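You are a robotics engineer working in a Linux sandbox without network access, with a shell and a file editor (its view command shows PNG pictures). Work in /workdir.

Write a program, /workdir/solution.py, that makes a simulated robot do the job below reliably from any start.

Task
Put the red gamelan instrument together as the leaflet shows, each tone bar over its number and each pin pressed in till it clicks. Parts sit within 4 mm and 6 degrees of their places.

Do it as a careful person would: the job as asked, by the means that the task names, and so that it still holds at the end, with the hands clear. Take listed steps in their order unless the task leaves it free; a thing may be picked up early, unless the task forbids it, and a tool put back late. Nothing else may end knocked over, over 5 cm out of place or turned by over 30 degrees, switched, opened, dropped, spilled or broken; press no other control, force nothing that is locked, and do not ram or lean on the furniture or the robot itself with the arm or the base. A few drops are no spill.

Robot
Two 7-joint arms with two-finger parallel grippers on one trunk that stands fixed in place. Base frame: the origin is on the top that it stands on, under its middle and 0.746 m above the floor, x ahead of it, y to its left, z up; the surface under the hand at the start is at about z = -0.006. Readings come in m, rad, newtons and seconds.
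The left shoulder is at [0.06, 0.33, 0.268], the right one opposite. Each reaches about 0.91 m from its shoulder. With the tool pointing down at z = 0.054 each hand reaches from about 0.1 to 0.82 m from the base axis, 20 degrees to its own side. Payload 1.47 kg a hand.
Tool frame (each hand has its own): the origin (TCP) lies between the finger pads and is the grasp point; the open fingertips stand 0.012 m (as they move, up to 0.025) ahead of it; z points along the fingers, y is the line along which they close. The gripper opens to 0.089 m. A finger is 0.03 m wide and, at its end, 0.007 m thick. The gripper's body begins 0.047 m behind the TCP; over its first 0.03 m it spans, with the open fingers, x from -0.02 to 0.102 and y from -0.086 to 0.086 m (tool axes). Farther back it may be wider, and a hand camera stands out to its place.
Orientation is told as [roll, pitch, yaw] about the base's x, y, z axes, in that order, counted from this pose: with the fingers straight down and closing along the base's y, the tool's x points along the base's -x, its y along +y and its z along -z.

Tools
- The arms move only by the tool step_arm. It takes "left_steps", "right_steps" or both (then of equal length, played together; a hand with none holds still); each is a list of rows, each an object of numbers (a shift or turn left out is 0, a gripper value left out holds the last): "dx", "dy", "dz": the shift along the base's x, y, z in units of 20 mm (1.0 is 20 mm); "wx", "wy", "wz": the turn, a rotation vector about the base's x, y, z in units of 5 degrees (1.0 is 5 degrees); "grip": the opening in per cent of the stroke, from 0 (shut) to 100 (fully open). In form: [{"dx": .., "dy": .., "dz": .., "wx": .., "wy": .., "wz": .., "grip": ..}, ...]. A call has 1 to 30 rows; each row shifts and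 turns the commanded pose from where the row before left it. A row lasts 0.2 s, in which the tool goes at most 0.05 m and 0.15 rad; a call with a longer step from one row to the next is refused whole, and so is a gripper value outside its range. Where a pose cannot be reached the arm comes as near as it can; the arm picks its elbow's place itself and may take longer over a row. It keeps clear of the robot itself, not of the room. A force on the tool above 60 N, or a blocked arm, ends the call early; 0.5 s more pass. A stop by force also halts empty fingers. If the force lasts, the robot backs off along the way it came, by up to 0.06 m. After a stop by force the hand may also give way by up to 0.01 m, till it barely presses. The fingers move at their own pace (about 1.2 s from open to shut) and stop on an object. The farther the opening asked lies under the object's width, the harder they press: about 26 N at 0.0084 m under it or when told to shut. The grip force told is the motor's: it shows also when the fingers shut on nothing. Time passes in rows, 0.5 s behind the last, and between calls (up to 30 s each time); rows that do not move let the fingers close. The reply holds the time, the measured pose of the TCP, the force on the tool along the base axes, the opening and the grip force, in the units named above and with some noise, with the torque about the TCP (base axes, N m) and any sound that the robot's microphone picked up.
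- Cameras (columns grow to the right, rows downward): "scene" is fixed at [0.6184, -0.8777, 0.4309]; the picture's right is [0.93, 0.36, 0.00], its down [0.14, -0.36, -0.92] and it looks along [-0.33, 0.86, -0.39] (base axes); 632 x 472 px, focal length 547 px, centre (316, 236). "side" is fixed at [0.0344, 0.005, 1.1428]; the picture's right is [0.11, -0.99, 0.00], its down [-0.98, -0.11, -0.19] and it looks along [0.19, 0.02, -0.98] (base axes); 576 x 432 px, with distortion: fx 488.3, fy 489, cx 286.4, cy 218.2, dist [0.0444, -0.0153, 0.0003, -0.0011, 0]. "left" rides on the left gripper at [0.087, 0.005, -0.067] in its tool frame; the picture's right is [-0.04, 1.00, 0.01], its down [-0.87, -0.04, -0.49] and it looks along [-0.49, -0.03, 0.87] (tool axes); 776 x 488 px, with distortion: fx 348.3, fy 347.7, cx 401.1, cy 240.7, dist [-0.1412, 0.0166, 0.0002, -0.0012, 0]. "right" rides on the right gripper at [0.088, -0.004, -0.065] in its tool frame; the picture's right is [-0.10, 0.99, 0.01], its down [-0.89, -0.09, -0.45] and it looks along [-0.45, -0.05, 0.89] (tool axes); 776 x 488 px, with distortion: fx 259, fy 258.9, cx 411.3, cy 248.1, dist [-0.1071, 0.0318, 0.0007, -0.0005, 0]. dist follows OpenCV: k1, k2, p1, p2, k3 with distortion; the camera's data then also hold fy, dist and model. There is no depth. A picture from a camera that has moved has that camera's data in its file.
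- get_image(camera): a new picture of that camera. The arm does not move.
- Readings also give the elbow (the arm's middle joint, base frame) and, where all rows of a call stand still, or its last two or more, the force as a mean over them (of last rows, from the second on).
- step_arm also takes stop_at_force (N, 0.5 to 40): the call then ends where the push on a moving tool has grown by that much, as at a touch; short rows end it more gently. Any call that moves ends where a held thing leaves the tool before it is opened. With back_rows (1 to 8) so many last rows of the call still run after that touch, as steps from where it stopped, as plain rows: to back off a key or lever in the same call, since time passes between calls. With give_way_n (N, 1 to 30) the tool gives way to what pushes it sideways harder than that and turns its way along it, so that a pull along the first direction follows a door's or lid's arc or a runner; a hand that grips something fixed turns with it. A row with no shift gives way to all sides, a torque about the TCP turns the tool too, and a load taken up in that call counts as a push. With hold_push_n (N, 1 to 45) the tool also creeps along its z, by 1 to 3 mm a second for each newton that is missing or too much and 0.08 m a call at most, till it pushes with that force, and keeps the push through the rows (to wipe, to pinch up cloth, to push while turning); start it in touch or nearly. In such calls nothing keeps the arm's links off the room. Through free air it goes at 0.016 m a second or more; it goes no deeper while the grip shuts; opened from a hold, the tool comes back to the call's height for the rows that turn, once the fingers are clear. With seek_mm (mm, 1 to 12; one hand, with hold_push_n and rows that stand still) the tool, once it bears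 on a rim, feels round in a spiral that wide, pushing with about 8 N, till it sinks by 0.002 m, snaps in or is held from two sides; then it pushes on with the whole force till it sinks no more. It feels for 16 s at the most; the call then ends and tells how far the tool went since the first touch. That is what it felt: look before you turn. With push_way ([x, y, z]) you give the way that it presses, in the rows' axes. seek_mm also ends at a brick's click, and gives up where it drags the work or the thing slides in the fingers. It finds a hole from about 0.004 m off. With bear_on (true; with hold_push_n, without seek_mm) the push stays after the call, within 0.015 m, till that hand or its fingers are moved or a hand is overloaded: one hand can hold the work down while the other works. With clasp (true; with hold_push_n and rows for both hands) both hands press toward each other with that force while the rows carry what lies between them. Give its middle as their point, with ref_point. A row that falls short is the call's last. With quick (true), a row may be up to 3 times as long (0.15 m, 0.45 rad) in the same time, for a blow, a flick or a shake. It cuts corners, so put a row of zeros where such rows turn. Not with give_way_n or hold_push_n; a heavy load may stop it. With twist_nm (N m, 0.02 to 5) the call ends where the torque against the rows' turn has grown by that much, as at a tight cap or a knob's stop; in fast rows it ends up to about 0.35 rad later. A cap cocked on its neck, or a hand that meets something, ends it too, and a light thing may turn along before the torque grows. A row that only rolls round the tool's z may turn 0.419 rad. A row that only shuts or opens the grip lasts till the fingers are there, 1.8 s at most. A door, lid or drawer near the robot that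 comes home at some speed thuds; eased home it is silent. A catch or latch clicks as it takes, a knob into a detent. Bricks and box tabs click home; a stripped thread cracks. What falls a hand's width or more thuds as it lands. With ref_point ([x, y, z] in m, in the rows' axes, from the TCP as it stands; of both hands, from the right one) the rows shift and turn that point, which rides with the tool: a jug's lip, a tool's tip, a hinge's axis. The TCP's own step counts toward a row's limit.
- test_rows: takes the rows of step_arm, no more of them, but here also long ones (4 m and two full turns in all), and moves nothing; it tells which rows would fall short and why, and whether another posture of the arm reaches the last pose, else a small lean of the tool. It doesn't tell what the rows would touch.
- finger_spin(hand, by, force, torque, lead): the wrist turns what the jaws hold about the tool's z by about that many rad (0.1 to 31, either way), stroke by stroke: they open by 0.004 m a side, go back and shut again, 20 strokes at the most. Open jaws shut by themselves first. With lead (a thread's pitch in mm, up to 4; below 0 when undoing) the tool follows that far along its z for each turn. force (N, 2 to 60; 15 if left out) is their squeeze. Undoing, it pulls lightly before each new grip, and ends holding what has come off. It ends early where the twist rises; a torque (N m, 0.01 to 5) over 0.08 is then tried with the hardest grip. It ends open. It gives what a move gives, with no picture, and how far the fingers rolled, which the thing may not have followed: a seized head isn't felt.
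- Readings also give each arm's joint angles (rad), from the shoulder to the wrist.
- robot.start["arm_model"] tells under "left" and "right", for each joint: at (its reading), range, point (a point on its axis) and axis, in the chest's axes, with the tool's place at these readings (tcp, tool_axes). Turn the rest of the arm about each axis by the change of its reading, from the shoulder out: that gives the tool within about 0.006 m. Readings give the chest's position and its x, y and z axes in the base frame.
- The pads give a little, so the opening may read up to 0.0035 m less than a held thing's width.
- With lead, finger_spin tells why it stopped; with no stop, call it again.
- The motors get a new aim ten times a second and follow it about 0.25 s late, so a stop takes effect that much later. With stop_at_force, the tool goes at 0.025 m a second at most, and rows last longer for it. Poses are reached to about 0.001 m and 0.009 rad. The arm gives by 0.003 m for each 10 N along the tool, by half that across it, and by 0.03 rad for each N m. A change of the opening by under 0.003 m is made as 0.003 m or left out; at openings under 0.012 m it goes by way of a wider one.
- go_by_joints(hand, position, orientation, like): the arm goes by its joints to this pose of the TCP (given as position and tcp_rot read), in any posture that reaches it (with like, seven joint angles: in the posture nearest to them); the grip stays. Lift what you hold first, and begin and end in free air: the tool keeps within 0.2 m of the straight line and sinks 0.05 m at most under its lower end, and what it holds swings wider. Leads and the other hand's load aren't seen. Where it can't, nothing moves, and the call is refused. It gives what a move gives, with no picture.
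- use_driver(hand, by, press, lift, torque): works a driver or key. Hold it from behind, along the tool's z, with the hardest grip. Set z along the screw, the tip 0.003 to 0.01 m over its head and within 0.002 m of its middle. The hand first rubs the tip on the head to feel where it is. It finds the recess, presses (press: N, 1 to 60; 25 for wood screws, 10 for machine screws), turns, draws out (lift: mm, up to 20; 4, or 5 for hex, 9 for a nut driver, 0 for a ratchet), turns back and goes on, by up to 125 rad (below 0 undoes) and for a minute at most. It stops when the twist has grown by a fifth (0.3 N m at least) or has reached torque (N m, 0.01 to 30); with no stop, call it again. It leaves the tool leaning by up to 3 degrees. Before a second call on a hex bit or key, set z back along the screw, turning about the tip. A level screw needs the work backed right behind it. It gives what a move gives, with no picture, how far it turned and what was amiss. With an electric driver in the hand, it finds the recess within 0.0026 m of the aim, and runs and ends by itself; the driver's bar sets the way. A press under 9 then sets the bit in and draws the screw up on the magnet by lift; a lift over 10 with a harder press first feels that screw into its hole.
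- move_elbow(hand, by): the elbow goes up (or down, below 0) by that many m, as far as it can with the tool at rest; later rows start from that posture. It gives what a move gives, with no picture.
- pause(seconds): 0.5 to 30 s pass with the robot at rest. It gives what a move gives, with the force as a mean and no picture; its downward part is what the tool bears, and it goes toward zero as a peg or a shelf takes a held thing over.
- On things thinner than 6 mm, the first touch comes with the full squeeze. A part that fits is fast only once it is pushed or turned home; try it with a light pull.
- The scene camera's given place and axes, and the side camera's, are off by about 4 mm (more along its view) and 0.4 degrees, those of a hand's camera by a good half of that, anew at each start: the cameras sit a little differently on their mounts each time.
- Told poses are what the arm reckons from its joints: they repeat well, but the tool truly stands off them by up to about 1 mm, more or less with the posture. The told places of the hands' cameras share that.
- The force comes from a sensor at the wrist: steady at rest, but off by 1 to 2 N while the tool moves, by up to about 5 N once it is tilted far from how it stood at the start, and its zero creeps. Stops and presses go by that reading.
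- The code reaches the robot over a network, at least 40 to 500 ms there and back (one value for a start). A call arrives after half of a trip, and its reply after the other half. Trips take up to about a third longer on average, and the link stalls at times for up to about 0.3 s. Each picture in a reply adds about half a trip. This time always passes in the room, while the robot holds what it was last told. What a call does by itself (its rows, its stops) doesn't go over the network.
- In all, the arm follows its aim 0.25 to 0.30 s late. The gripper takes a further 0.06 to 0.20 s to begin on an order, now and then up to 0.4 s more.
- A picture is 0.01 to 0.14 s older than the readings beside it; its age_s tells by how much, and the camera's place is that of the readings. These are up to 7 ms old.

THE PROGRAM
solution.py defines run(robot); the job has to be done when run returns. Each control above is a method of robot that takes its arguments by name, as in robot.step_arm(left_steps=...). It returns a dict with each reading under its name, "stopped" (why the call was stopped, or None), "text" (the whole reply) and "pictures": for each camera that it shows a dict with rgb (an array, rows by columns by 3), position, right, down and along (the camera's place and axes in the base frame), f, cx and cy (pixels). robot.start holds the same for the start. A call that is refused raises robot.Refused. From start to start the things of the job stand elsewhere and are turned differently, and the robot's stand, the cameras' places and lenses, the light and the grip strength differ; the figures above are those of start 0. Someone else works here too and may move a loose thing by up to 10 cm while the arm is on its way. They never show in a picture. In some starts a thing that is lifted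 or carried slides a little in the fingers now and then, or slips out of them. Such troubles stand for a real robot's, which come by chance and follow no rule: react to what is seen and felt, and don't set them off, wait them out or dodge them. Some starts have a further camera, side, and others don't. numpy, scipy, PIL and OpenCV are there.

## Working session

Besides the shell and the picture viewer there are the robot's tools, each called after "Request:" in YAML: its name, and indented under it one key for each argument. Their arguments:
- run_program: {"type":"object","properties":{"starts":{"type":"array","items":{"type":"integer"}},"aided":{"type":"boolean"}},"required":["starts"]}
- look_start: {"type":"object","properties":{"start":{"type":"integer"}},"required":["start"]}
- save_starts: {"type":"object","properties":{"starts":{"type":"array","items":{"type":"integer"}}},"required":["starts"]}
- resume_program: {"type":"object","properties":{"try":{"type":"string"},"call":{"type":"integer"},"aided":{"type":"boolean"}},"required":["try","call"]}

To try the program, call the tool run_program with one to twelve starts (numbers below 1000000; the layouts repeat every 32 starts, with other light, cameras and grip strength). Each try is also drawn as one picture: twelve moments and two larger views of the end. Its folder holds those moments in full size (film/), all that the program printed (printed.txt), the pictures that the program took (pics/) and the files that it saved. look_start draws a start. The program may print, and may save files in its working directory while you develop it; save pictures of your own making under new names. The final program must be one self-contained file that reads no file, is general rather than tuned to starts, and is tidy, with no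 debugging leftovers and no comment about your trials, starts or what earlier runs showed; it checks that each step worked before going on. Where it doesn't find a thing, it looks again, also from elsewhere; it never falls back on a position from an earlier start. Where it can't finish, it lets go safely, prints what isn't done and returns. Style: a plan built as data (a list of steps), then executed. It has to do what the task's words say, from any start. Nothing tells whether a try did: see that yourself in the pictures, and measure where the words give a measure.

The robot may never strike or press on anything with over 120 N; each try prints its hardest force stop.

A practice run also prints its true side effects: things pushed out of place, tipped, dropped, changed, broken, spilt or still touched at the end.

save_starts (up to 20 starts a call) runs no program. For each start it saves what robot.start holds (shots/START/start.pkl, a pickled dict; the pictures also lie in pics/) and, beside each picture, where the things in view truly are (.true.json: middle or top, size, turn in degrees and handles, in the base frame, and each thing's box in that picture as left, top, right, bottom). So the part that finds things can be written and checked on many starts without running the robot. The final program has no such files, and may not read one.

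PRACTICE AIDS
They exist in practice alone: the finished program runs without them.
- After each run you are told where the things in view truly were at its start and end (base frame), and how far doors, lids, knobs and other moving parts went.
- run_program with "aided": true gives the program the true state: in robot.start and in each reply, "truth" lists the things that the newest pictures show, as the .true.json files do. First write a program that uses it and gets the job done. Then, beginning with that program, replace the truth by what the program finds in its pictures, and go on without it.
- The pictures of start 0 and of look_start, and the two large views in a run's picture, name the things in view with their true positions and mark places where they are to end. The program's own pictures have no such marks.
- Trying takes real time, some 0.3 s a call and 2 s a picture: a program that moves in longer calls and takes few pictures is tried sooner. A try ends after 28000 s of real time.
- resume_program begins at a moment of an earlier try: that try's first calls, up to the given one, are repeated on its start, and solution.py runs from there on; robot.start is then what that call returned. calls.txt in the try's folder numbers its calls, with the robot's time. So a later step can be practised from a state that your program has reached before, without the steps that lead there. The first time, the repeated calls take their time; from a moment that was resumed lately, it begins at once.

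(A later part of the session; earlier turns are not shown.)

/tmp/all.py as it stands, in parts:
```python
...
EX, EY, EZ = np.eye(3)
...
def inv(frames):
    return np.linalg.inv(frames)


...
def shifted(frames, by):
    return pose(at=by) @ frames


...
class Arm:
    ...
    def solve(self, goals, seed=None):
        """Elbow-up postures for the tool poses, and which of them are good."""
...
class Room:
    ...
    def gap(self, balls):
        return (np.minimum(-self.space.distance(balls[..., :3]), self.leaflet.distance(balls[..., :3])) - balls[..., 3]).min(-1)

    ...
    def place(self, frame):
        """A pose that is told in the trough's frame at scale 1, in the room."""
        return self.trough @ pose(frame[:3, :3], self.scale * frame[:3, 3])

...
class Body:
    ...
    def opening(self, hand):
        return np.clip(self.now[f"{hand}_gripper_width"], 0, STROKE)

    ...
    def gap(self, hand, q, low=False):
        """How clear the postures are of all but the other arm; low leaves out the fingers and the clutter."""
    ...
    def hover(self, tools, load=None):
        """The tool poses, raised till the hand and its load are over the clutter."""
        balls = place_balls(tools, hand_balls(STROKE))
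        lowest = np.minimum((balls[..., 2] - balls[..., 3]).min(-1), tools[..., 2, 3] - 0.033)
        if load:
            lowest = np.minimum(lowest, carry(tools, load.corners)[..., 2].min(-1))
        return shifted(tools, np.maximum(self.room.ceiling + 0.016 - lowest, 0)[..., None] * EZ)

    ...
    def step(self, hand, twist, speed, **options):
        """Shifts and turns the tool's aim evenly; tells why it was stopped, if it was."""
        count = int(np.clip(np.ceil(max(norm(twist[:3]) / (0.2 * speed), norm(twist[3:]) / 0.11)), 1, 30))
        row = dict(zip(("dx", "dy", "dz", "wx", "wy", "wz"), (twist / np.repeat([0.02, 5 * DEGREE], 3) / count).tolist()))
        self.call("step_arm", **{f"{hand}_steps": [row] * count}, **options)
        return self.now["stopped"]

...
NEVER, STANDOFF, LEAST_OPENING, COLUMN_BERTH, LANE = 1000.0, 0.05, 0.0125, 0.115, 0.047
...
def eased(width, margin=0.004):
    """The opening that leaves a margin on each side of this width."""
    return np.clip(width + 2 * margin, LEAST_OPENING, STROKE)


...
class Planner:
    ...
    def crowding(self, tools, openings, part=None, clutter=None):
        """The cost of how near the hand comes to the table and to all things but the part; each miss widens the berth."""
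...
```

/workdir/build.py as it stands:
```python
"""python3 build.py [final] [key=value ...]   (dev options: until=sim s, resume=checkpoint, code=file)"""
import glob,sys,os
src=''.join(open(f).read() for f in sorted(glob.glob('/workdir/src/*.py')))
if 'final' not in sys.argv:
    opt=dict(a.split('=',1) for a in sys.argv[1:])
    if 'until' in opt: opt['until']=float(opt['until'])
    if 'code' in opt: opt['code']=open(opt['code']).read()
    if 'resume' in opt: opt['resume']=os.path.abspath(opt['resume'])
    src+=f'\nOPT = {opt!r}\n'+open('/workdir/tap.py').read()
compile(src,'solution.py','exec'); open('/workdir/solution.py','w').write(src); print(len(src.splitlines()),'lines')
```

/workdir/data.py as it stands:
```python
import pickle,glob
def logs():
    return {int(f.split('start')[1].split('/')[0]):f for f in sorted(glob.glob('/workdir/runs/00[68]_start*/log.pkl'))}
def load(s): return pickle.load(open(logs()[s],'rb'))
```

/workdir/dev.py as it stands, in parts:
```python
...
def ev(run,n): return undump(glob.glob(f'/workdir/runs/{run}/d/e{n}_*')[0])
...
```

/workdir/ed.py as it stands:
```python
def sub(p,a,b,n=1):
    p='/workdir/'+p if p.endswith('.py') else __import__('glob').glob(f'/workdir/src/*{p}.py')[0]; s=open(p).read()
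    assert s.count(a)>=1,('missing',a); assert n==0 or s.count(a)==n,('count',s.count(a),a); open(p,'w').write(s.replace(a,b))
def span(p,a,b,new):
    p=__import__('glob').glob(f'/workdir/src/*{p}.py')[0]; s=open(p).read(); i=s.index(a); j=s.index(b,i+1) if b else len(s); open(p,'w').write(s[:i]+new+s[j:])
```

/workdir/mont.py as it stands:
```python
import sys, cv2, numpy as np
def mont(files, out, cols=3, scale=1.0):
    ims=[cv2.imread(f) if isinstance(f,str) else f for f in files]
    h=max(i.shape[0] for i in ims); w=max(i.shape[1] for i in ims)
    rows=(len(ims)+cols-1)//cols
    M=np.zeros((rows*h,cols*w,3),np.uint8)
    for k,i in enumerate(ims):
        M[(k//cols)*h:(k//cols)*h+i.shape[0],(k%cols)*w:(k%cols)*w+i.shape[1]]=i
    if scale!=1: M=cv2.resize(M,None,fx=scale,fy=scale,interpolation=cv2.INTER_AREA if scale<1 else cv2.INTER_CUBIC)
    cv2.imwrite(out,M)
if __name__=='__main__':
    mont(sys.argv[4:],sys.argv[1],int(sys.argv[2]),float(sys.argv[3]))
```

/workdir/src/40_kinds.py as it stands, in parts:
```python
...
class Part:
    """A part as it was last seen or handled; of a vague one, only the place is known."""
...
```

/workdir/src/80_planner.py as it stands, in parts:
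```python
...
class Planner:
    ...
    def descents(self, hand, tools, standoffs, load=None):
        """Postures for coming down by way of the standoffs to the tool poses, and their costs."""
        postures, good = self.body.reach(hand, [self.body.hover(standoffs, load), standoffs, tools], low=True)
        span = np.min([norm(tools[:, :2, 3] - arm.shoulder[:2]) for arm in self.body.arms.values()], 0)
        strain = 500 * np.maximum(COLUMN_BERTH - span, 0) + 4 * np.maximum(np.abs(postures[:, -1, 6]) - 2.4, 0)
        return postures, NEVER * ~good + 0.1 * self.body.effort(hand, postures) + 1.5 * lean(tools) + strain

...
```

```bash
cd /workdir && cat > /tmp/a.py <<'E'
from dev import *
for ep,e in ((50,51),(56,57),(62,63)):
    p=ev('034_start147',ep); part,way,cl=p['args']
    c=ev('034_start147',e); job=c['job']; hand,step=c['args']; P=job.planner; body=job.body; load=body.loads[hand]; seat=job.room.place(step.seat)
    for name,tip,w in (('plan',way.grasp['tool'],way.grasp['width']),('held',inv(load.frame),body.opening(hand))):
        tools=seat@load.kind.spins@tip; so=shifted(tools,STANDOFF*EZ); st=[body.hover(so,Part(load.kind,inv(tip))),so,tools]
        for L in (None,load):
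            body.loads[hand]=L
            q,g=body.arms[hand].solve(st[0]); out=[g,body.gap(hand,q)*1e3]
            for s in st[1:]:
                q,g=body.arms[hand].solve(s,q); out+=[g,body.gap(hand,q,True)*1e3]
            print(e,name,L is not None,tools[0,:3,3],tools[0,:3,0],out,P.crowding(tools,np.array([eased(w)])),q.round(2))
E
./py /tmp/a.py; n=$(grep -n '>> pick_up e103' runs/034_start130/log.txt | cut -d: -f1); sed -n "$n,$((n+10))p" runs/034_start130/log.txt | cut -c1-200;  n=$(grep -n '>> pick_up e107' runs/034_start130/log.txt | cut -d: -f1); sed -n "$n,$((n+8))p" runs/034_start130/log.txt | cut -c1-200; ./py exp/pk.py 034_start130:103 107 112 117
```

```text
51 plan False [ 0.259 -0.397  0.07 ] [ 0.999 -0.033  0.   ] [array([ True]), array([17.6]), array([ True]), array([80.007]), array([ True]), array([79.778])] [0.524] [[-0.32 -0.7   0.    3.13 -0.    0.71 -0.29]]
51 plan True [ 0.259 -0.397  0.07 ] [ 0.999 -0.033  0.   ] [array([ True]), array([17.6]), array([ True]), array([80.007]), array([ True]), array([79.778])] [0.524] [[-0.32 -0.7   0.    3.13 -0.    0.71 -0.29]]
51 held False [ 0.258 -0.397  0.072] [ 0.999 -0.033  0.005] [array([ True]), array([17.601]), array([ True]), array([78.778]), array([False]), array([80.426])] [0.248] [[-0.32 -0.72  0.    3.13  0.    0.72 -0.29]]
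51 held True [ 0.258 -0.397  0.072] [ 0.999 -0.033  0.005] [array([ True]), array([17.601]), array([ True]), array([78.778]), array([False]), array([80.426])] [0.248] [[-0.32 -0.72  0.    3.13  0.    0.72 -0.29]]
57 plan False [ 0.259 -0.397  0.07 ] [ 0.999 -0.033  0.   ] [array([ True]), array([17.6]), array([ True]), array([80.007]), array([ True]), array([79.778])] [0.524] [[-0.32 -0.7   0.    3.13 -0.    0.71 -0.29]]
57 plan True [ 0.259 -0.397  0.07 ] [ 0.999 -0.033  0.   ] [array([ True]), array([17.6]), array([ True]), array([80.007]), array([ True]), array([79.778])] [0.524] [[-0.32 -0.7   0.    3.13 -0.    0.71 -0.29]]
57 held False [ 0.259 -0.397  0.071] [ 0.999 -0.033  0.005] [array([ True]), array([17.601]), array([ True]), array([79.603]), array([False]), array([80.494])] [0.345] [[-0.32 -0.71  0.    3.13  0.    0.71 -0.29]]
57 held True [ 0.259 -0.397  0.071] [ 0.999 -0.033  0.005] [array([ True]), array([17.601]), array([ True]), array([79.603]), array([False]), array([80.494])] [0.345] [[-0.32 -0.71  0.    3.13  0.    0.71 -0.29]]
63 plan False [ 0.259 -0.397  0.07 ] [ 0.999 -0.033  0.   ] [array([ True]), array([17.6]), array([ True]), array([80.007]), array([ True]), array([79.778])] [0.524] [[-0.32 -0.7   0.    3.13 -0.    0.71 -0.29]]
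63 plan True [ 0.259 -0.397  0.07 ] [ 0.999 -0.033  0.   ] [array([ True]), array([17.6]), array([ True]), array([80.007]), array([ True]), array([79.778])] [0.524] [[-0.32 -0.7   0.    3.13 -0.    0.71 -0.29]]
63 held False [ 0.26  -0.397  0.071] [ 0.999 -0.033  0.   ] [array([ True]), array([17.6]), array([ True]), array([80.336]), array([ True]), array([80.104])] [0.406] [[-0.32 -0.7   0.    3.13 -0.    0.71 -0.29]]
63 held True [ 0.26  -0.397  0.071] [ 0.999 -0.033  0.   ] [array([ True]), array([17.6]), array([ True]), array([80.336]), array([ True]), array([80.104])] [0.406] [[-0.32 -0.7   0.    3.13 -0.    0.71 -0.29]]
[519 988s] >> pick_up e103 <pin [414.1  96.4   1. ] 0.91> Way(2.0 right use 1 c 0.1 w 5 o 17)
[520 992s]    . r st [ 0.   0.  19.3] p [421.4 -25.6 177.2] F [ 0.6  0.5 -0.6] w 59.6
[521 994s]    . r go  p [424.   82.7 177.7] F [ 1.   0.7 -0.1] w 59.6
[522 996s]    . r st [0 0 0] p [423.2  82.4 177.9] F [ 0.4  1.2 -0.2] w 17.1
[523 1001s]    . r st [  -0.2    0.  -108.7] stop_at_f=6.0 p [423.1  82.6  69.8] F [ 1.1  0.6 -0.4] w 17.1
[525 1004s]    . r st [ -0.1  -0.2 -50.6] stop_at_f=4.0 p [423.4  82.5  18.8] F [ 0.6  0.7 -0.2] w 17.1
[526 1005s]    . r st [0 0 0] p [423.3  82.4  18.8] F [0.9 0.8 0. ] w 0.0
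[527 1008s]    . r st [ 0.   0.1 50. ] stop_at_f=20 p [422.6  82.7  69.1] F [ 0.4  0.8 -0.1] w 0.0
[527 1008s] !! pick_up e103 the fingers did not get hold of the pin
[527 1008s] !! carry_out e96 the fingers did not get hold of the pin
[528 1009s]    . r st [  0.    0.  108.1] p [422.9  82.5 177. ] F [ 0.5  0.6 -0.1] w 0.0
[534 1015s] >> pick_up e107 <pin [492.3  65.    1. ] 0.85> Way(8.0 right use 1 c 0.0 w 5 o 12)
[535 1018s]    . r st [ 0.   0.  15.6] p [452.1 -19.3 178. ] F [ 0.8  0.3 -0.4] w 0.0
[536 1020s]    . r go  p [499.3  56.1 177.6] F [0.7 1.1 0. ] w 0.0
[537 1022s]    . r st [0 0 0] p [499.1  55.9 177.6] F [ 0.9  0.4 -0.3] w 12.0
[538 1026s]    . r st [  -0.3   -0.5 -108.4] stop_at_f=6.0 p [498.8  55.8  69.7] F [0.4 0.4 0.4] w 12.0
[540 1029s]    . r st [  0.   -0.4 -50.5] stop_at_f=4.0 p [499.5  56.4  42.1] F [0.8 1.5 1.3] w 12.0 TOUCH
[541 1032s]    . r st [-0.2  0.1 50. ] stop_at_f=20 p [498.8  55.   91.7] F [ 1.   0.4 -0.2] w 12.0
[541 1032s] !! pick_up e107 the fingers did not get hold of the pin
[541 1032s] !! carry_out e104 the fingers did not get hold of the pin
034_start130:103 <pin [414.081  96.369   0.973] 0.91> true [] table -6.5 sc 0.998 axis [-0.539  0.843 -0.   ] lean 0.0 tcp [423.008  82.408  19.198]Traceback (most recent call last):
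  File "/workdir/exp/pk.py", line 13, in <module>
    while len(ims)%4!=3: ims.append(im*0)
                                    ^^
NameError: name 'im' is not defined. Did you mean: 'io'?
```

View /workdir/v/a.png

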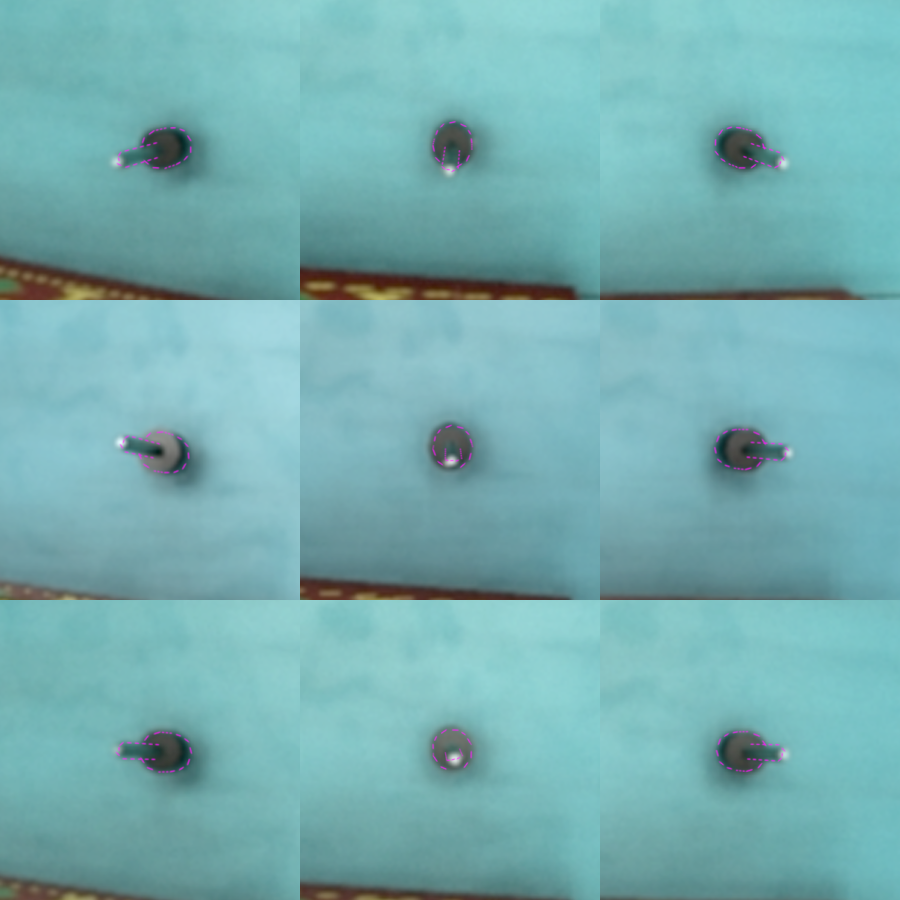

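```bash
cd /workdir && sed -n 1,105p src/10_arm.py
```

```text
# --------------------------------------------------------------------------
# The robot's body
# --------------------------------------------------------------------------

TOOL_DOWN = np.diag([-1.0, 1.0, -1.0])
STROKE = 0.089
FINGER_HALF = 0.0155
STRAIGHT_WRIST = 0.3
MAST = np.array([[0.01, 0, z, 0.052] for z in (0.015, 0.05)] + [[x, 0, 0.1, 0.032] for x in (-0.07, -0.025, 0.02, 0.055)]
                + [[0.002 - 0.28 * h, 0, 0.13 + h, 0.028] for h in np.arange(0, 0.9, 0.04)])


def tip_reach(opening):
    """How far the fingertips stand ahead of the TCP; the fingers swing on 55 mm links."""
    return np.sqrt(0.055 ** 2 - (opening / 2 - 0.009) ** 2) - 0.0299


def hand_boxes(opening, margin):
    """Convex pieces of the fingers and the palm, in the tool frame."""
    half, tip, wide = opening / 2, tip_reach(opening), (-FINGER_HALF - margin, FINGER_HALF + margin)
    root = box(wide, (half - margin, half + 0.013 + 2 * margin), [tip - 0.04])
    finger = np.concatenate([root, box(wide, (half - margin, half + 0.008 + margin), [tip + margin])])
    link = np.concatenate([root, box(wide, (0, 0.06 + 0.6 * half + margin), (-0.042 - 0.3 * half, -0.075))])
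    return [finger, link, finger * [1, -1, 1], link * [1, -1, 1], box((-0.027, 0.038), (-0.056, 0.056), (-0.044, -0.15))]


def hand_points(openings):
    """Points on the fingers, the palm and the camera for each opening, in the tool frame."""
    half, tip = openings[:, None] / 2, tip_reach(openings)[:, None]
    out, back = np.array([(0, 0), (3, 0), (6, 0), (6, 7), (12, 13), (12, 21), (12, 30), (13, 39)]).T * MM
    share = np.linspace(0.2, 1, 5)
    y = np.c_[half + out, (1 - share) * (half + 0.013) + share * (0.058 + 0.68 * half)]
    z = np.c_[tip - back, (1 - share) * (tip - 0.039) + share * (-0.041 - 0.45 * half)]
    sides = [np.stack([np.full_like(y, x), side * y, z], -1) for x in np.linspace(-1, 1, 5) * FINGER_HALF for side in (1, -1)]
    palm = np.concatenate([box((-0.025, 0.005, 0.035), np.linspace(-0.053, 0.053, 5), [-0.046]),
                           box((0.075, 0.114), (-0.022, 0.022), [-0.066]), box([-0.058], (-0.018, 0.018), [-0.084])])
    return np.concatenate(sides + [np.broadcast_to(palm, (len(y),) + palm.shape)], 1)


def finger_clearance(points, openings):
    """How far the fingers and their links keep from points in the tool frame, and how far short they would land on them."""
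    out, back = np.abs(points[..., 1]) - openings[:, None] / 2, tip_reach(openings)[:, None] - points[..., 2]
    thickness = np.interp(back, (0.007, 0.013), (0.006, 0.012)) + np.maximum(back - 0.039, 0) * (1.55 - 9 * openings[:, None])
    beyond = np.stack([np.abs(points[..., 0]) - FINGER_HALF, np.maximum(-out, out - thickness), np.maximum(-back, back - 0.07)], -1)
    short = np.minimum(back - out * (out > 0.006), 0.014).max(-1, where=beyond.max(-1) < -MM, initial=0)
    return (norm(np.maximum(beyond, 0)) + np.minimum(beyond.max(-1), 0)).min(-1, initial=FAR), short


def hand_balls(opening):
    """Balls (x, y, z, radius) that cover the hand, in the tool frame; the first six are the fingers'."""
    half = opening / 2
    pairs = [(0, half + 0.005, tip_reach(opening) - 0.012, 0.019), (0, half + 0.018, -0.022, 0.023),
             (0, 0.042 + 0.66 * half, -0.052, 0.02), (0.005, 0.025, -0.075, 0.037), (0, 0.015, -0.125, 0.042)]
    single = [(0, 0, -0.18, 0.05), (-0.042, 0, -0.103, 0.027), (0.094, 0, -0.083, 0.025), (0.06, 0, -0.11, 0.018)]
    return np.array([(x, side * y, z, r) for x, y, z, r in pairs for side in (1, -1)] + single)


def place_balls(frames, balls):
    centres = carry(frames, balls[:, :3])
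    return np.concatenate([centres, np.broadcast_to(balls[:, 3:], centres.shape[:-1] + (1,))], -1)


def ball_gap(a, b):
    """The least gap between two sets of balls."""
    a, b = a[..., :, None, :], b[..., None, :, :]
    return (norm(a[..., :3] - b[..., :3]) - a[..., 3] - b[..., 3]).min((-1, -2))


class Arm:
    """Kinematics and bulk of one arm. Postures come in stacks of shape (n, 7)."""

    def __init__(self, name, start):
        model, chest = start["arm_model"][name], np.array(start["chest position"])
        self.at, self.range = np.array(model["at"]), np.array(model["range"])
        self.points, self.axes = np.array(model["point"]) + chest, unit(model["axis"])
        tool_axes = np.array(model["tool_axes"])
        self.tool = pose(axes(tool_axes[2], tool_axes[0]), np.array(model["tcp"]) + chest)
        self.sense = np.sign(self.axes[0, 2])
        self.shoulder = self.points[0]
        self.column = np.array([[*self.shoulder[:2], z, 0.056] for z in np.arange(0, 0.29, 0.04)])
        plate, flange = box((-0.077, 0.077), (-0.067, 0.067), (-0.03, 0.001)), circle(0.064, 16) + [0.014 * EZ, 0 * EZ]
        self.foot = [Solid(corners.reshape(-1, 3) + [*self.shoulder[:2], 0]) for corners in (plate, flange)]

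    def chain(self, q):
        """The tool's pose, and each joint's point and axis."""
        link, points, joint_axes = np.tile(np.eye(4), (len(q), 1, 1)), [], []
        for point, axis, angle in zip(self.points, self.axes, (q - self.at).T):
            points.append(carry(link, point))
            joint_axes.append(link[:, :3, :3] @ axis)
            rot = turn(axis, angle)
            link = link @ pose(rot, point - rot @ point)
        return link @ self.tool, np.stack(points, 1), np.stack(joint_axes, 1)

    def solve(self, goals, seed=None):
        """Elbow-up postures for the tool poses, and which of them are good."""
        if seed is None:
            wrist = carry(goals, -0.25 * EZ) - self.shoulder
            q = np.tile([0, -0.1, 0, 2.0, 0, 1.1, 0], (len(goals), 1)).astype(float)
            q[:, 0] = self.sense * np.arctan2(wrist[:, 1], wrist[:, 0])
        else:
            q = np.array(np.broadcast_to(seed, (len(goals), 7)))
        moving, todo = [0, 1, 3, 4, 5], np.arange(len(q))
        for _ in range(30):
            tool, points, joint_axes = self.chain(q[todo])
            tcp, z = tool[:, None, :3, 3], tool[:, None, :3, 2]
```

```bash
cd /workdir && sed -n 105,125p src/10_arm.py; cat > /tmp/a.py <<'E'
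from dev import *
c=ev('034_start147',49); print(c['job'].body.arms['right'].range.T)
E
./py /tmp/a.py
```

```text
            tcp, z = tool[:, None, :3, 3], tool[:, None, :3, 2]
            error = np.concatenate([goals[todo, :3, 3] - tcp[:, 0], 0.3 * (goals[todo, :3, 2] - z[:, 0])], 1)
            jac = np.concatenate([np.cross(joint_axes, tcp - points), 0.3 * np.cross(joint_axes, z)], 2)[:, moving]
            step = np.linalg.solve(jac @ jac.transpose(0, 2, 1) + 1e-4 * np.eye(5), jac @ error[..., None])[..., 0]
            q[np.ix_(todo, moving)] += step / np.maximum(1, np.abs(step).max(1, keepdims=True) / 0.35)
            q[:, :6] = np.clip(q[:, :6], self.range[:6, 0] + 0.03, self.range[:6, 1] - 0.03)
            todo = todo[norm(error) > 2e-4]
            if not len(todo):
                break
        tool, _, joint_axes = self.chain(q)
        have, want = tool[:, :3, 0], goals[:, :3, 0]
        q[:, 6] += np.arctan2(np.sum(np.cross(have, want) * joint_axes[:, 6], 1), np.sum(have * want, 1))
        if seed is None:
            q[:, 6] = (q[:, 6] + np.pi) % (2 * np.pi) - np.pi
        good = (np.abs(q[:, 6]) < self.range[6, 1] - 0.12) & (q[:, 3] > 0.55)
        good &= (np.abs(q[:, 5]) > STRAIGHT_WRIST) | (np.abs(q[:, 4]) < 0.2)
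        good[todo] = False
        return q, good

    def outreach(self, q):
        """How far the wrist stands out from the first joint's axis; near that axis, a pose leaves the posture open."""
[[-3.054 -2.025 -3.054 -0.052 -3.054 -1.658 -3.054]
 [ 3.054  2.059  3.054  3.159  3.054  3.107  3.054]]
```

```bash
cd /workdir && cat > /tmp/e.py <<'E'
from ed import *
sub('planner',"""        strain = 500 * np.maximum(COLUMN_BERTH - span, 0) + 4 * np.maximum(np.abs(postures[:, -1, 6]) - 2.4, 0)
""","""        fold, roll = postures[..., 3].max(1), np.abs(postures[:, -1, 6])
        strain = np.maximum(np.c_[COLUMN_BERTH - span, fold - 3.09, roll - 2.4], 0) @ (500, 20, 4)
""")
E
PYTHONPATH=. python3 /tmp/e.py; ./py exp/why.py 034_start147:49 55 | cut -c1-200
```

```text
034_start147:49 <tone bar 7 [ -15.774 -580.709   13.034] 0.80> -> Way(1.4 right use 0 c 0.3 w 35 o 47) 0.5s
     Way(0.2 right use 0 c 0.0 w 35 o 47) seated 259.2 fix 141.3 foot 124.7 loose 149.4 clut 153.6 floor 19.5 lean 0 y [1. 0. 0.] x 0
     Way(0.2 right use 2 c 0.0 w 35 o 47) seated 259.2 fix 141.3 foot 124.7 loose 149.4 clut 153.6 floor 19.5 lean 0 y [1. 0. 0.] x 0
55 <tone bar 7 [120.338 -74.747  -5.605] 0.92> -> Way(1.6 right use 0 c 0.3 w 35 o 47) 0.9s
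     Way(0.2 left use 0 c 0.0 w 35 o 47) seated 12.4 fix 17.0 foot 129.1 loose 72.6 clut 152.3 floor 0.8 lean 0 y [1. 0. 0.] x 0
     Way(0.2 left use 2 c 0.0 w 35 o 47) seated 12.4 fix 17.0 foot 129.1 loose 72.6 clut 152.3 floor 0.8 lean 0 y [1. 0. 0.] x 0
```

```bash
cd /workdir && python3 build.py until=2800; rm -rf runs/01[5-9]* runs/020*
```

```text
2237 lines
```

Request:
run_program:
  starts: [160,163,165,167,169,170,171,177]

```text
start 160: the program ran to its end; ended at 1898 s after 893 calls; force stops 0; side effects: none; picture: runs/038_start160/film.png
truly, at the start (base frame, m): saron trough middle [0.297, 0.015, 0.035], turned -89.0 degrees; tone bar middle [0.277, -0.403, 0.019], turned 180.0 degrees; tone bar middle [0.152, 0.414, 0.017], turned 179.0 degrees; tone bar middle [0.334, -0.412, 0.019], turned 1.0 degrees; tone bar middle [0.304, 0.417, 0.017], turned 0.0 degrees; tone bar middle [0.233, 0.411, 0.017], turned -12.0 degrees; tone bar middle [0.375, 0.445, 0.017], turned -3.0 degrees; tone bar middle [0.21, -0.392, 0.019], turned 176.0 degrees; end scroll middle [0.518, 0.298, 0.015], turned -15.0 degrees; end scroll middle [0.474, -0.193, 0.051], turned 112.0 degrees; wooden mallet middle [0.437, -0.363, 0.024], turned -108.0 degrees; bar pin middle [0.544, 0.375, 0.002], turned -125.0 degrees; bar pin middle [0.168, 0.026, 0.002], turned -90.0 degrees; bar pin middle [0.498, 0.433, 0.002], turned 137.0 degrees; bar pin middle [0.5, -0.058, 0.002], turned -115.0 degrees; bar pin middle [0.41, 0.048, 0.002], turned -169.0 degrees
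truly, at the end (base frame, m): saron trough middle [0.297, 0.015, 0.035], turned -89.0 degrees; tone bar middle [0.322, 0.199, 0.061], turned -89.0 degrees; tone bar middle [0.322, 0.139, 0.061], turned -89.0 degrees; tone bar middle [0.324, 0.077, 0.061], turned -89.0 degrees; tone bar middle [0.326, 0.016, 0.061], turned -89.0 degrees; tone bar middle [0.326, -0.046, 0.061], turned -89.0 degrees; tone bar middle [0.327, -0.108, 0.061], turned -89.0 degrees; tone bar middle [0.327, -0.169, 0.061], turned -89.0 degrees; end scroll middle [0.329, -0.234, 0.08], turned -89.0 degrees; end scroll middle [0.319, 0.265, 0.08], turned 91.0 degrees; wooden mallet middle [0.209, 0.021, 0.031], turned -89.0 degrees; bar pin middle [0.273, 0.076, 0.057], turned -28.0 degrees; bar pin middle [0.282, -0.047, 0.058], turned -81.0 degrees; bar pin middle [0.268, 0.137, 0.057], turned -88.0 degrees; bar pin middle [0.278, 0.014, 0.058], turned 85.0 degrees; bar pin middle [0.292, -0.169, 0.057], turned -157.0 degrees
Trying to lay tone bar 2 over its number: the tone bar 2 has turned in the fingers
Trying to press in the pin of tone bar 6: the fingers did not get hold of the pin
Trying to press in the pin of tone bar 6: the pin is no longer where it was
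The instrument is complete.
real 2271 cpu 201 sim 1897 calls 893 MB 422

start 163: the program ran to its end; ended at 1442 s after 796 calls; force stops 0; side effects: none; picture: runs/038_start163/film.png
truly, at the start (base frame, m): saron trough middle [0.28, 0.21, 0.033], turned -79.0 degrees; tone bar middle [0.282, -0.202, 0.017], turned 169.0 degrees; tone bar middle [0.217, 0.563, 0.016], turned 19.0 degrees; tone bar middle [0.351, -0.227, 0.017], turned 172.0 degrees; tone bar middle [0.222, -0.189, 0.017], turned 162.0 degrees; tone bar middle [0.356, 0.59, 0.016], turned -168.0 degrees; tone bar middle [0.44, 0.621, 0.016], turned 12.0 degrees; tone bar middle [0.283, 0.574, 0.016], turned -155.0 degrees; end scroll middle [0.442, 0.43, 0.048], turned -101.0 degrees; end scroll middle [0.625, -0.094, 0.014], turned -33.0 degrees; wooden mallet middle [0.447, -0.213, 0.022], turned -90.0 degrees; bar pin middle [0.519, 0.199, 0.001], turned -30.0 degrees; bar pin middle [0.511, 0.441, 0.001], turned 86.0 degrees; bar pin middle [0.641, 0.497, 0.001], turned -13.0 degrees; bar pin middle [0.429, 0.294, 0.001], turned 78.0 degrees; bar pin middle [0.542, -0.055, 0.001], turned 98.0 degrees
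truly, at the end (base frame, m): saron trough middle [0.28, 0.21, 0.033], turned -79.0 degrees; tone bar middle [0.273, 0.387, 0.057], turned -79.0 degrees; tone bar middle [0.284, 0.33, 0.057], turned -79.0 degrees; tone bar middle [0.295, 0.273, 0.057], turned -79.0 degrees; tone bar middle [0.306, 0.214, 0.057], turned -79.0 degrees; tone bar middle [0.317, 0.157, 0.057], turned -80.0 degrees; tone bar middle [0.326, 0.099, 0.057], turned -80.0 degrees; tone bar middle [0.337, 0.042, 0.057], turned -79.0 degrees; end scroll middle [0.349, -0.018, 0.075], turned -79.0 degrees; end scroll middle [0.261, 0.448, 0.075], turned 101.0 degrees; wooden mallet middle [0.196, 0.201, 0.029], turned -79.0 degrees; bar pin middle [0.29, 0.093, 0.054], turned 102.0 degrees; bar pin middle [0.262, 0.207, 0.054], turned -79.0 degrees; bar pin middle [0.233, 0.321, 0.054], turned -147.0 degrees; bar pin middle [0.304, 0.036, 0.054], turned 127.0 degrees; bar pin middle [0.219, 0.377, 0.054], turned -99.0 degrees
Trying to press in the pin of tone bar 7: the pin is no longer where it was
Trying to fit the left scroll: the scroll slipped
The instrument is complete.
real 1837 cpu 184 sim 1442 calls 796 MB 359

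start 165: the program ran to its end; ended at 1443 s after 723 calls; force stops 0; side effects: none; picture: runs/038_start165/film.png
truly, at the start (base frame, m): saron trough middle [0.306, 0.183, 0.037], turned -96.0 degrees; tone bar middle [0.155, -0.166, 0.023], turned 152.0 degrees; tone bar middle [0.374, 0.555, 0.023], turned -174.0 degrees; tone bar middle [0.244, -0.207, 0.023], turned -14.0 degrees; tone bar middle [0.223, 0.553, 0.023], turned -177.0 degrees; tone bar middle [0.305, 0.542, 0.023], turned -11.0 degrees; tone bar middle [0.111, -0.131, 0.023], turned 150.0 degrees; tone bar middle [0.442, 0.549, 0.023], turned -174.0 degrees; end scroll middle [0.588, 0.495, 0.018], turned 179.0 degrees; end scroll middle [0.149, 0.078, 0.018], turned -163.0 degrees; wooden mallet middle [0.351, -0.203, 0.027], turned -75.0 degrees; bar pin middle [0.439, 0.225, 0.006], turned 167.0 degrees; bar pin middle [0.511, 0.026, 0.006], turned -61.0 degrees; bar pin middle [0.543, 0.274, 0.006], turned -86.0 degrees; bar pin middle [0.464, 0.018, 0.006], turned 7.0 degrees; bar pin middle [0.446, 0.276, 0.006], turned 59.0 degrees
truly, at the end (base frame, m): saron trough middle [0.306, 0.183, 0.037], turned -96.0 degrees; tone bar middle [0.348, 0.351, 0.06], turned -96.0 degrees; tone bar middle [0.342, 0.294, 0.06], turned -96.0 degrees; tone bar middle [0.337, 0.237, 0.06], turned -96.0 degrees; tone bar middle [0.331, 0.179, 0.06], turned -96.0 degrees; tone bar middle [0.326, 0.124, 0.06], turned -96.0 degrees; tone bar middle [0.32, 0.067, 0.06], turned -95.0 degrees; tone bar middle [0.314, 0.01, 0.06], turned -96.0 degrees; end scroll middle [0.309, -0.05, 0.078], turned -95.0 degrees; end scroll middle [0.353, 0.411, 0.078], turned 84.0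 degrees; wooden mallet middle [0.226, 0.198, 0.033], turned -96.0 degrees; bar pin middle [0.286, 0.128, 0.057], turned 76.0 degrees; bar pin middle [0.292, 0.299, 0.057], turned 81.0 degrees; bar pin middle [0.29, 0.242, 0.057], turned -83.0 degrees; bar pin middle [0.284, 0.07, 0.057], turned -101.0 degrees; bar pin middle [0.282, 0.013, 0.057], turned 119.0 degrees
Trying to press in the pin of tone bar 4: the fingers did not get hold of the pin
The instrument is complete.
real 1820 cpu 169 sim 1443 calls 723 MB 368

start 167: the program ran to its end; ended at 1394 s after 770 calls; force stops 0; side effects: none; picture: runs/038_start167/film.png
truly, at the start (base frame, m): saron trough middle [0.272, -0.006, 0.034], turned -89.0 degrees; tone bar middle [0.194, 0.446, 0.018], turned 171.0 degrees; tone bar middle [0.349, 0.407, 0.018], turned -14.0 degrees; tone bar middle [0.319, -0.396, 0.018], turned -178.0 degrees; tone bar middle [0.257, -0.384, 0.018], turned -2.0 degrees; tone bar middle [0.44, 0.379, 0.018], turned 169.0 degrees; tone bar middle [0.267, 0.433, 0.018], turned 174.0 degrees; tone bar middle [0.176, -0.392, 0.018], turned 161.0 degrees; end scroll middle [0.567, 0.284, 0.015], turned -14.0 degrees; end scroll middle [0.549, -0.297, 0.015], turned -82.0 degrees; wooden mallet middle [0.411, -0.366, 0.024], turned -92.0 degrees; bar pin middle [0.515, -0.126, 0.002], turned 4.0 degrees; bar pin middle [0.506, -0.014, 0.002], turned 167.0 degrees; bar pin middle [0.497, 0.101, 0.017], turned -174.0 degrees; bar pin middle [0.422, -0.048, 0.002], turned 74.0 degrees; bar pin middle [0.536, 0.018, 0.002], turned 163.0 degrees
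truly, at the end (base frame, m): saron trough middle [0.272, -0.006, 0.034], turned -89.0 degrees; tone bar middle [0.294, 0.172, 0.059], turned -89.0 degrees; tone bar middle [0.295, 0.113, 0.059], turned -89.0 degrees; tone bar middle [0.296, 0.053, 0.059], turned -89.0 degrees; tone bar middle [0.298, -0.006, 0.059], turned -89.0 degrees; tone bar middle [0.298, -0.066, 0.059], turned -89.0 degrees; tone bar middle [0.299, -0.125, 0.059], turned -89.0 degrees; tone bar middle [0.3, -0.183, 0.059], turned -89.0 degrees; end scroll middle [0.301, -0.246, 0.077], turned -89.0 degrees; end scroll middle [0.293, 0.235, 0.077], turned 91.0 degrees; wooden mallet middle [0.187, 0.0, 0.03], turned -89.0 degrees; bar pin middle [0.244, 0.112, 0.055], turned -96.0 degrees; bar pin middle [0.258, -0.066, 0.055], turned 45.0 degrees; bar pin middle [0.267, -0.184, 0.056], turned 98.0 degrees; bar pin middle [0.262, -0.125, 0.056], turned 79.0 degrees; bar pin middle [0.253, -0.006, 0.056], turned 61.0 degrees
Trying to press in the pin of tone bar 7: the fingers did not get hold of the pin
Trying to fit the left scroll: the right hand did not get hold of the scroll
The instrument is complete.
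real 1805 cpu 185 sim 1394 calls 770 MB 367

start 169: the program ran to its end; ended at 1332 s after 723 calls; force stops 0; side effects: none; picture: runs/038_start169/film.png
truly, at the start (base frame, m): saron trough middle [0.324, -0.058, 0.033], turned -94.0 degrees; tone bar middle [0.327, 0.293, 0.017], turned 167.0 degrees; tone bar middle [0.283, -0.446, 0.017], turned -24.0 degrees; tone bar middle [0.376, -0.46, 0.017], turned -24.0 degrees; tone bar middle [0.39, 0.301, 0.017], turned 164.0 degrees; tone bar middle [0.231, -0.418, 0.017], turned 160.0 degrees; tone bar middle [0.208, 0.339, 0.017], turned 168.0 degrees; tone bar middle [0.274, 0.314, 0.017], turned 169.0 degrees; end scroll middle [0.503, 0.157, 0.049], turned -75.0 degrees; end scroll middle [0.166, -0.243, 0.013], turned 74.0 degrees; wooden mallet middle [0.533, -0.473, 0.006], turned 96.0 degrees; bar pin middle [0.447, -0.142, 0.0], turned -18.0 degrees; bar pin middle [0.537, -0.246, 0.0], turned -109.0 degrees; bar pin middle [0.542, -0.339, 0.0], turned 16.0 degrees; bar pin middle [0.537, -0.134, 0.0], turned 68.0 degrees; bar pin middle [0.523, -0.211, 0.0], turned 84.0 degrees
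truly, at the end (base frame, m): saron trough middle [0.324, -0.058, 0.033], turned -94.0 degrees; tone bar middle [0.36, 0.122, 0.058], turned -93.0 degrees; tone bar middle [0.358, 0.062, 0.058], turned -93.0 degrees; tone bar middle [0.354, 0.001, 0.058], turned -93.0 degrees; tone bar middle [0.35, -0.06, 0.058], turned -93.0 degrees; tone bar middle [0.347, -0.12, 0.058], turned -93.0 degrees; tone bar middle [0.342, -0.181, 0.058], turned -93.0 degrees; tone bar middle [0.339, -0.242, 0.058], turned -94.0 degrees; end scroll middle [0.365, 0.185, 0.077], turned 86.0 degrees; end scroll middle [0.335, -0.306, 0.077], turned -93.0 degrees; wooden mallet middle [0.238, -0.043, 0.029], turned -94.0 degrees; bar pin middle [0.304, -0.239, 0.056], turned -92.0 degrees; bar pin middle [0.304, -0.179, 0.056], turned 100.0 degrees; bar pin middle [0.304, 0.064, 0.055], turned -83.0 degrees; bar pin middle [0.304, -0.118, 0.055], turned 88.0 degrees; bar pin middle [0.304, 0.004, 0.055], turned -91.0 degrees
Trying to press in the pin of tone bar 4: the fingers did not get hold of the pin
Trying to fit the left scroll: the scroll is no longer where it was
The instrument is complete.
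real 1754 cpu 181 sim 1332 calls 723 MB 367

start 170: the program ran to its end; ended at 1644 s after 887 calls; force stops 0; side effects: none; picture: runs/038_start170/film.png
truly, at the start (base frame, m): saron trough middle [0.313, 0.007, 0.039], turned -83.0 degrees; tone bar middle [0.332, 0.391, 0.022], turned -158.0 degrees; tone bar middle [0.19, 0.363, 0.022], turned -176.0 degrees; tone bar middle [0.379, -0.369, 0.021], turned -176.0 degrees; tone bar middle [0.317, -0.375, 0.021], turned -168.0 degrees; tone bar middle [0.268, 0.378, 0.022], turned 16.0 degrees; tone bar middle [0.254, -0.397, 0.021], turned 11.0 degrees; tone bar middle [0.414, 0.421, 0.022], turned 24.0 degrees; end scroll middle [0.558, 0.318, 0.019], turned 174.0 degrees; end scroll middle [0.501, -0.199, 0.054], turned 101.0 degrees; wooden mallet middle [0.462, -0.471, 0.011], turned 3.0 degrees; bar pin middle [0.512, -0.033, 0.021], turned 170.0 degrees; bar pin middle [0.116, 0.003, 0.006], turned -88.0 degrees; bar pin middle [0.539, -0.06, 0.006], turned 80.0 degrees; bar pin middle [0.557, -0.105, 0.006], turned -165.0 degrees; bar pin middle [0.549, 0.063, 0.006], turned 154.0 degrees
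truly, at the end (base frame, m): saron trough middle [0.313, 0.007, 0.039], turned -83.0 degrees; tone bar middle [0.318, 0.192, 0.064], turned -83.0 degrees; tone bar middle [0.324, 0.131, 0.064], turned -83.0 degrees; tone bar middle [0.332, 0.072, 0.064], turned -83.0 degrees; tone bar middle [0.339, 0.01, 0.064], turned -83.0 degrees; tone bar middle [0.348, -0.05, 0.064], turned -82.0 degrees; tone bar middle [0.355, -0.111, 0.064], turned -83.0 degrees; tone bar middle [0.361, -0.171, 0.064], turned -83.0 degrees; end scroll middle [0.368, -0.235, 0.083], turned -83.0 degrees; end scroll middle [0.311, 0.255, 0.083], turned 97.0 degrees; wooden mallet middle [0.226, 0.005, 0.034], turned -83.0 degrees; bar pin middle [0.326, -0.175, 0.061], turned -45.0 degrees; bar pin middle [0.315, -0.115, 0.061], turned 39.0 degrees; bar pin middle [0.272, 0.125, 0.061], turned -84.0 degrees; bar pin middle [0.283, 0.065, 0.061], turned 86.0 degrees; bar pin middle [0.294, 0.005, 0.061], turned 97.0 degrees
Trying to press in the pin of tone bar 6: the fingers did not get hold of the pin
Trying to press in the pin of tone bar 7: the pin is no longer where it was
Trying to press in the pin of tone bar 7: the pin is no longer where it was
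The instrument is complete.
real 2073 cpu 226 sim 1644 calls 887 MB 370

start 171: the program ran to its end; ended at 1444 s after 780 calls; force stops 0; side effects: none; picture: runs/038_start171/film.png
truly, at the start (base frame, m): saron trough middle [0.333, 0.17, 0.032], turned -94.0 degrees; tone bar middle [0.292, -0.179, 0.018], turned -172.0 degrees; tone bar middle [0.222, 0.539, 0.018], turned 167.0 degrees; tone bar middle [0.351, 0.544, 0.018], turned 5.0 degrees; tone bar middle [0.427, 0.518, 0.018], turned 3.0 degrees; tone bar middle [0.295, 0.538, 0.018], turned 5.0 degrees; tone bar middle [0.362, -0.201, 0.018], turned -4.0 degrees; tone bar middle [0.23, -0.194, 0.018], turned 177.0 degrees; end scroll middle [0.551, 0.596, 0.013], turned 173.0 degrees; end scroll middle [0.63, -0.09, 0.013], turned -62.0 degrees; wooden mallet middle [0.449, -0.215, 0.022], turned -74.0 degrees; bar pin middle [0.187, 0.29, 0.001], turned -176.0 degrees; bar pin middle [0.539, 0.438, 0.001], turned -166.0 degrees; bar pin middle [0.453, 0.073, 0.001], turned -119.0 degrees; bar pin middle [0.505, 0.289, 0.001], turned 75.0 degrees; bar pin middle [0.551, 0.07, 0.001], turned -62.0 degrees
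truly, at the end (base frame, m): saron trough middle [0.333, 0.17, 0.032], turned -94.0 degrees; tone bar middle [0.369, 0.338, 0.055], turned -94.0 degrees; tone bar middle [0.366, 0.281, 0.055], turned -94.0 degrees; tone bar middle [0.361, 0.224, 0.055], turned -94.0 degrees; tone bar middle [0.358, 0.167, 0.055], turned -95.0 degrees; tone bar middle [0.354, 0.111, 0.055], turned -94.0 degrees; tone bar middle [0.351, 0.056, 0.055], turned -94.0 degrees; tone bar middle [0.346, -0.002, 0.055], turned -94.0 degrees; end scroll middle [0.342, -0.06, 0.073], turned -94.0 degrees; end scroll middle [0.373, 0.397, 0.073], turned 87.0 degrees; wooden mallet middle [0.253, 0.183, 0.028], turned -94.0 degrees; bar pin middle [0.315, 0.115, 0.053], turned -104.0 degrees; bar pin middle [0.316, 0.228, 0.052], turned -92.0 degrees; bar pin middle [0.314, 0.059, 0.053], turned -74.0 degrees; bar pin middle [0.314, 0.002, 0.052], turned -79.0 degrees; bar pin middle [0.317, 0.341, 0.053], turned 78.0 degrees
The instrument is complete.
real 1820 cpu 179 sim 1444 calls 780 MB 369

start 177: the program ran to its end; ended at 1300 s after 703 calls; force stops 0; side effects: none; picture: runs/038_start177/film.png
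truly, at the start (base frame, m): saron trough middle [0.316, -0.177, 0.029], turned -84.0 degrees; tone bar middle [0.225, 0.182, 0.014], turned -156.0 degrees; tone bar middle [0.36, 0.248, 0.014], turned -156.0 degrees; tone bar middle [0.343, -0.579, 0.015], turned 161.0 degrees; tone bar middle [0.282, 0.216, 0.014], turned 34.0 degrees; tone bar middle [0.422, 0.286, 0.014], turned 9.0 degrees; tone bar middle [0.412, -0.594, 0.015], turned -14.0 degrees; tone bar middle [0.265, -0.549, 0.015], turned 5.0 degrees; end scroll middle [0.573, 0.13, 0.01], turned 165.0 degrees; end scroll middle [0.172, -0.286, 0.01], turned -168.0 degrees; wooden mallet middle [0.499, -0.506, 0.019], turned -79.0 degrees; bar pin middle [0.535, -0.113, -0.002], turned 91.0 degrees; bar pin middle [0.475, -0.09, 0.021], turned -84.0 degrees; bar pin middle [0.437, -0.115, -0.002], turned 152.0 degrees; bar pin middle [0.534, -0.149, -0.002], turned 144.0 degrees; bar pin middle [0.421, -0.439, -0.002], turned 17.0 degrees
truly, at the end (base frame, m): saron trough middle [0.316, -0.177, 0.029], turned -84.0 degrees; tone bar middle [0.325, -0.003, 0.053], turned -84.0 degrees; tone bar middle [0.33, -0.06, 0.053], turned -84.0 degrees; tone bar middle [0.335, -0.117, 0.053], turned -84.0 degrees; tone bar middle [0.341, -0.175, 0.053], turned -85.0 degrees; tone bar middle [0.345, -0.233, 0.053], turned -85.0 degrees; tone bar middle [0.352, -0.29, 0.053], turned -84.0 degrees; tone bar middle [0.357, -0.347, 0.053], turned -84.0 degrees; end scroll middle [0.363, -0.407, 0.071], turned -84.0 degrees; end scroll middle [0.318, 0.058, 0.071], turned 96.0 degrees; wooden mallet middle [0.233, -0.177, 0.025], turned -84.0 degrees; bar pin middle [0.271, -0.008, 0.05], turned 83.0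 degrees; bar pin middle [0.307, -0.236, 0.05], turned -94.0 degrees; bar pin middle [0.324, -0.35, 0.05], turned 126.0 degrees; bar pin middle [0.28, -0.065, 0.051], turned 94.0 degrees; bar pin middle [0.316, -0.293, 0.05], turned -72.0 degrees
The instrument is complete.
real 1687 cpu 167 sim 1300 calls 703 MB 369
```

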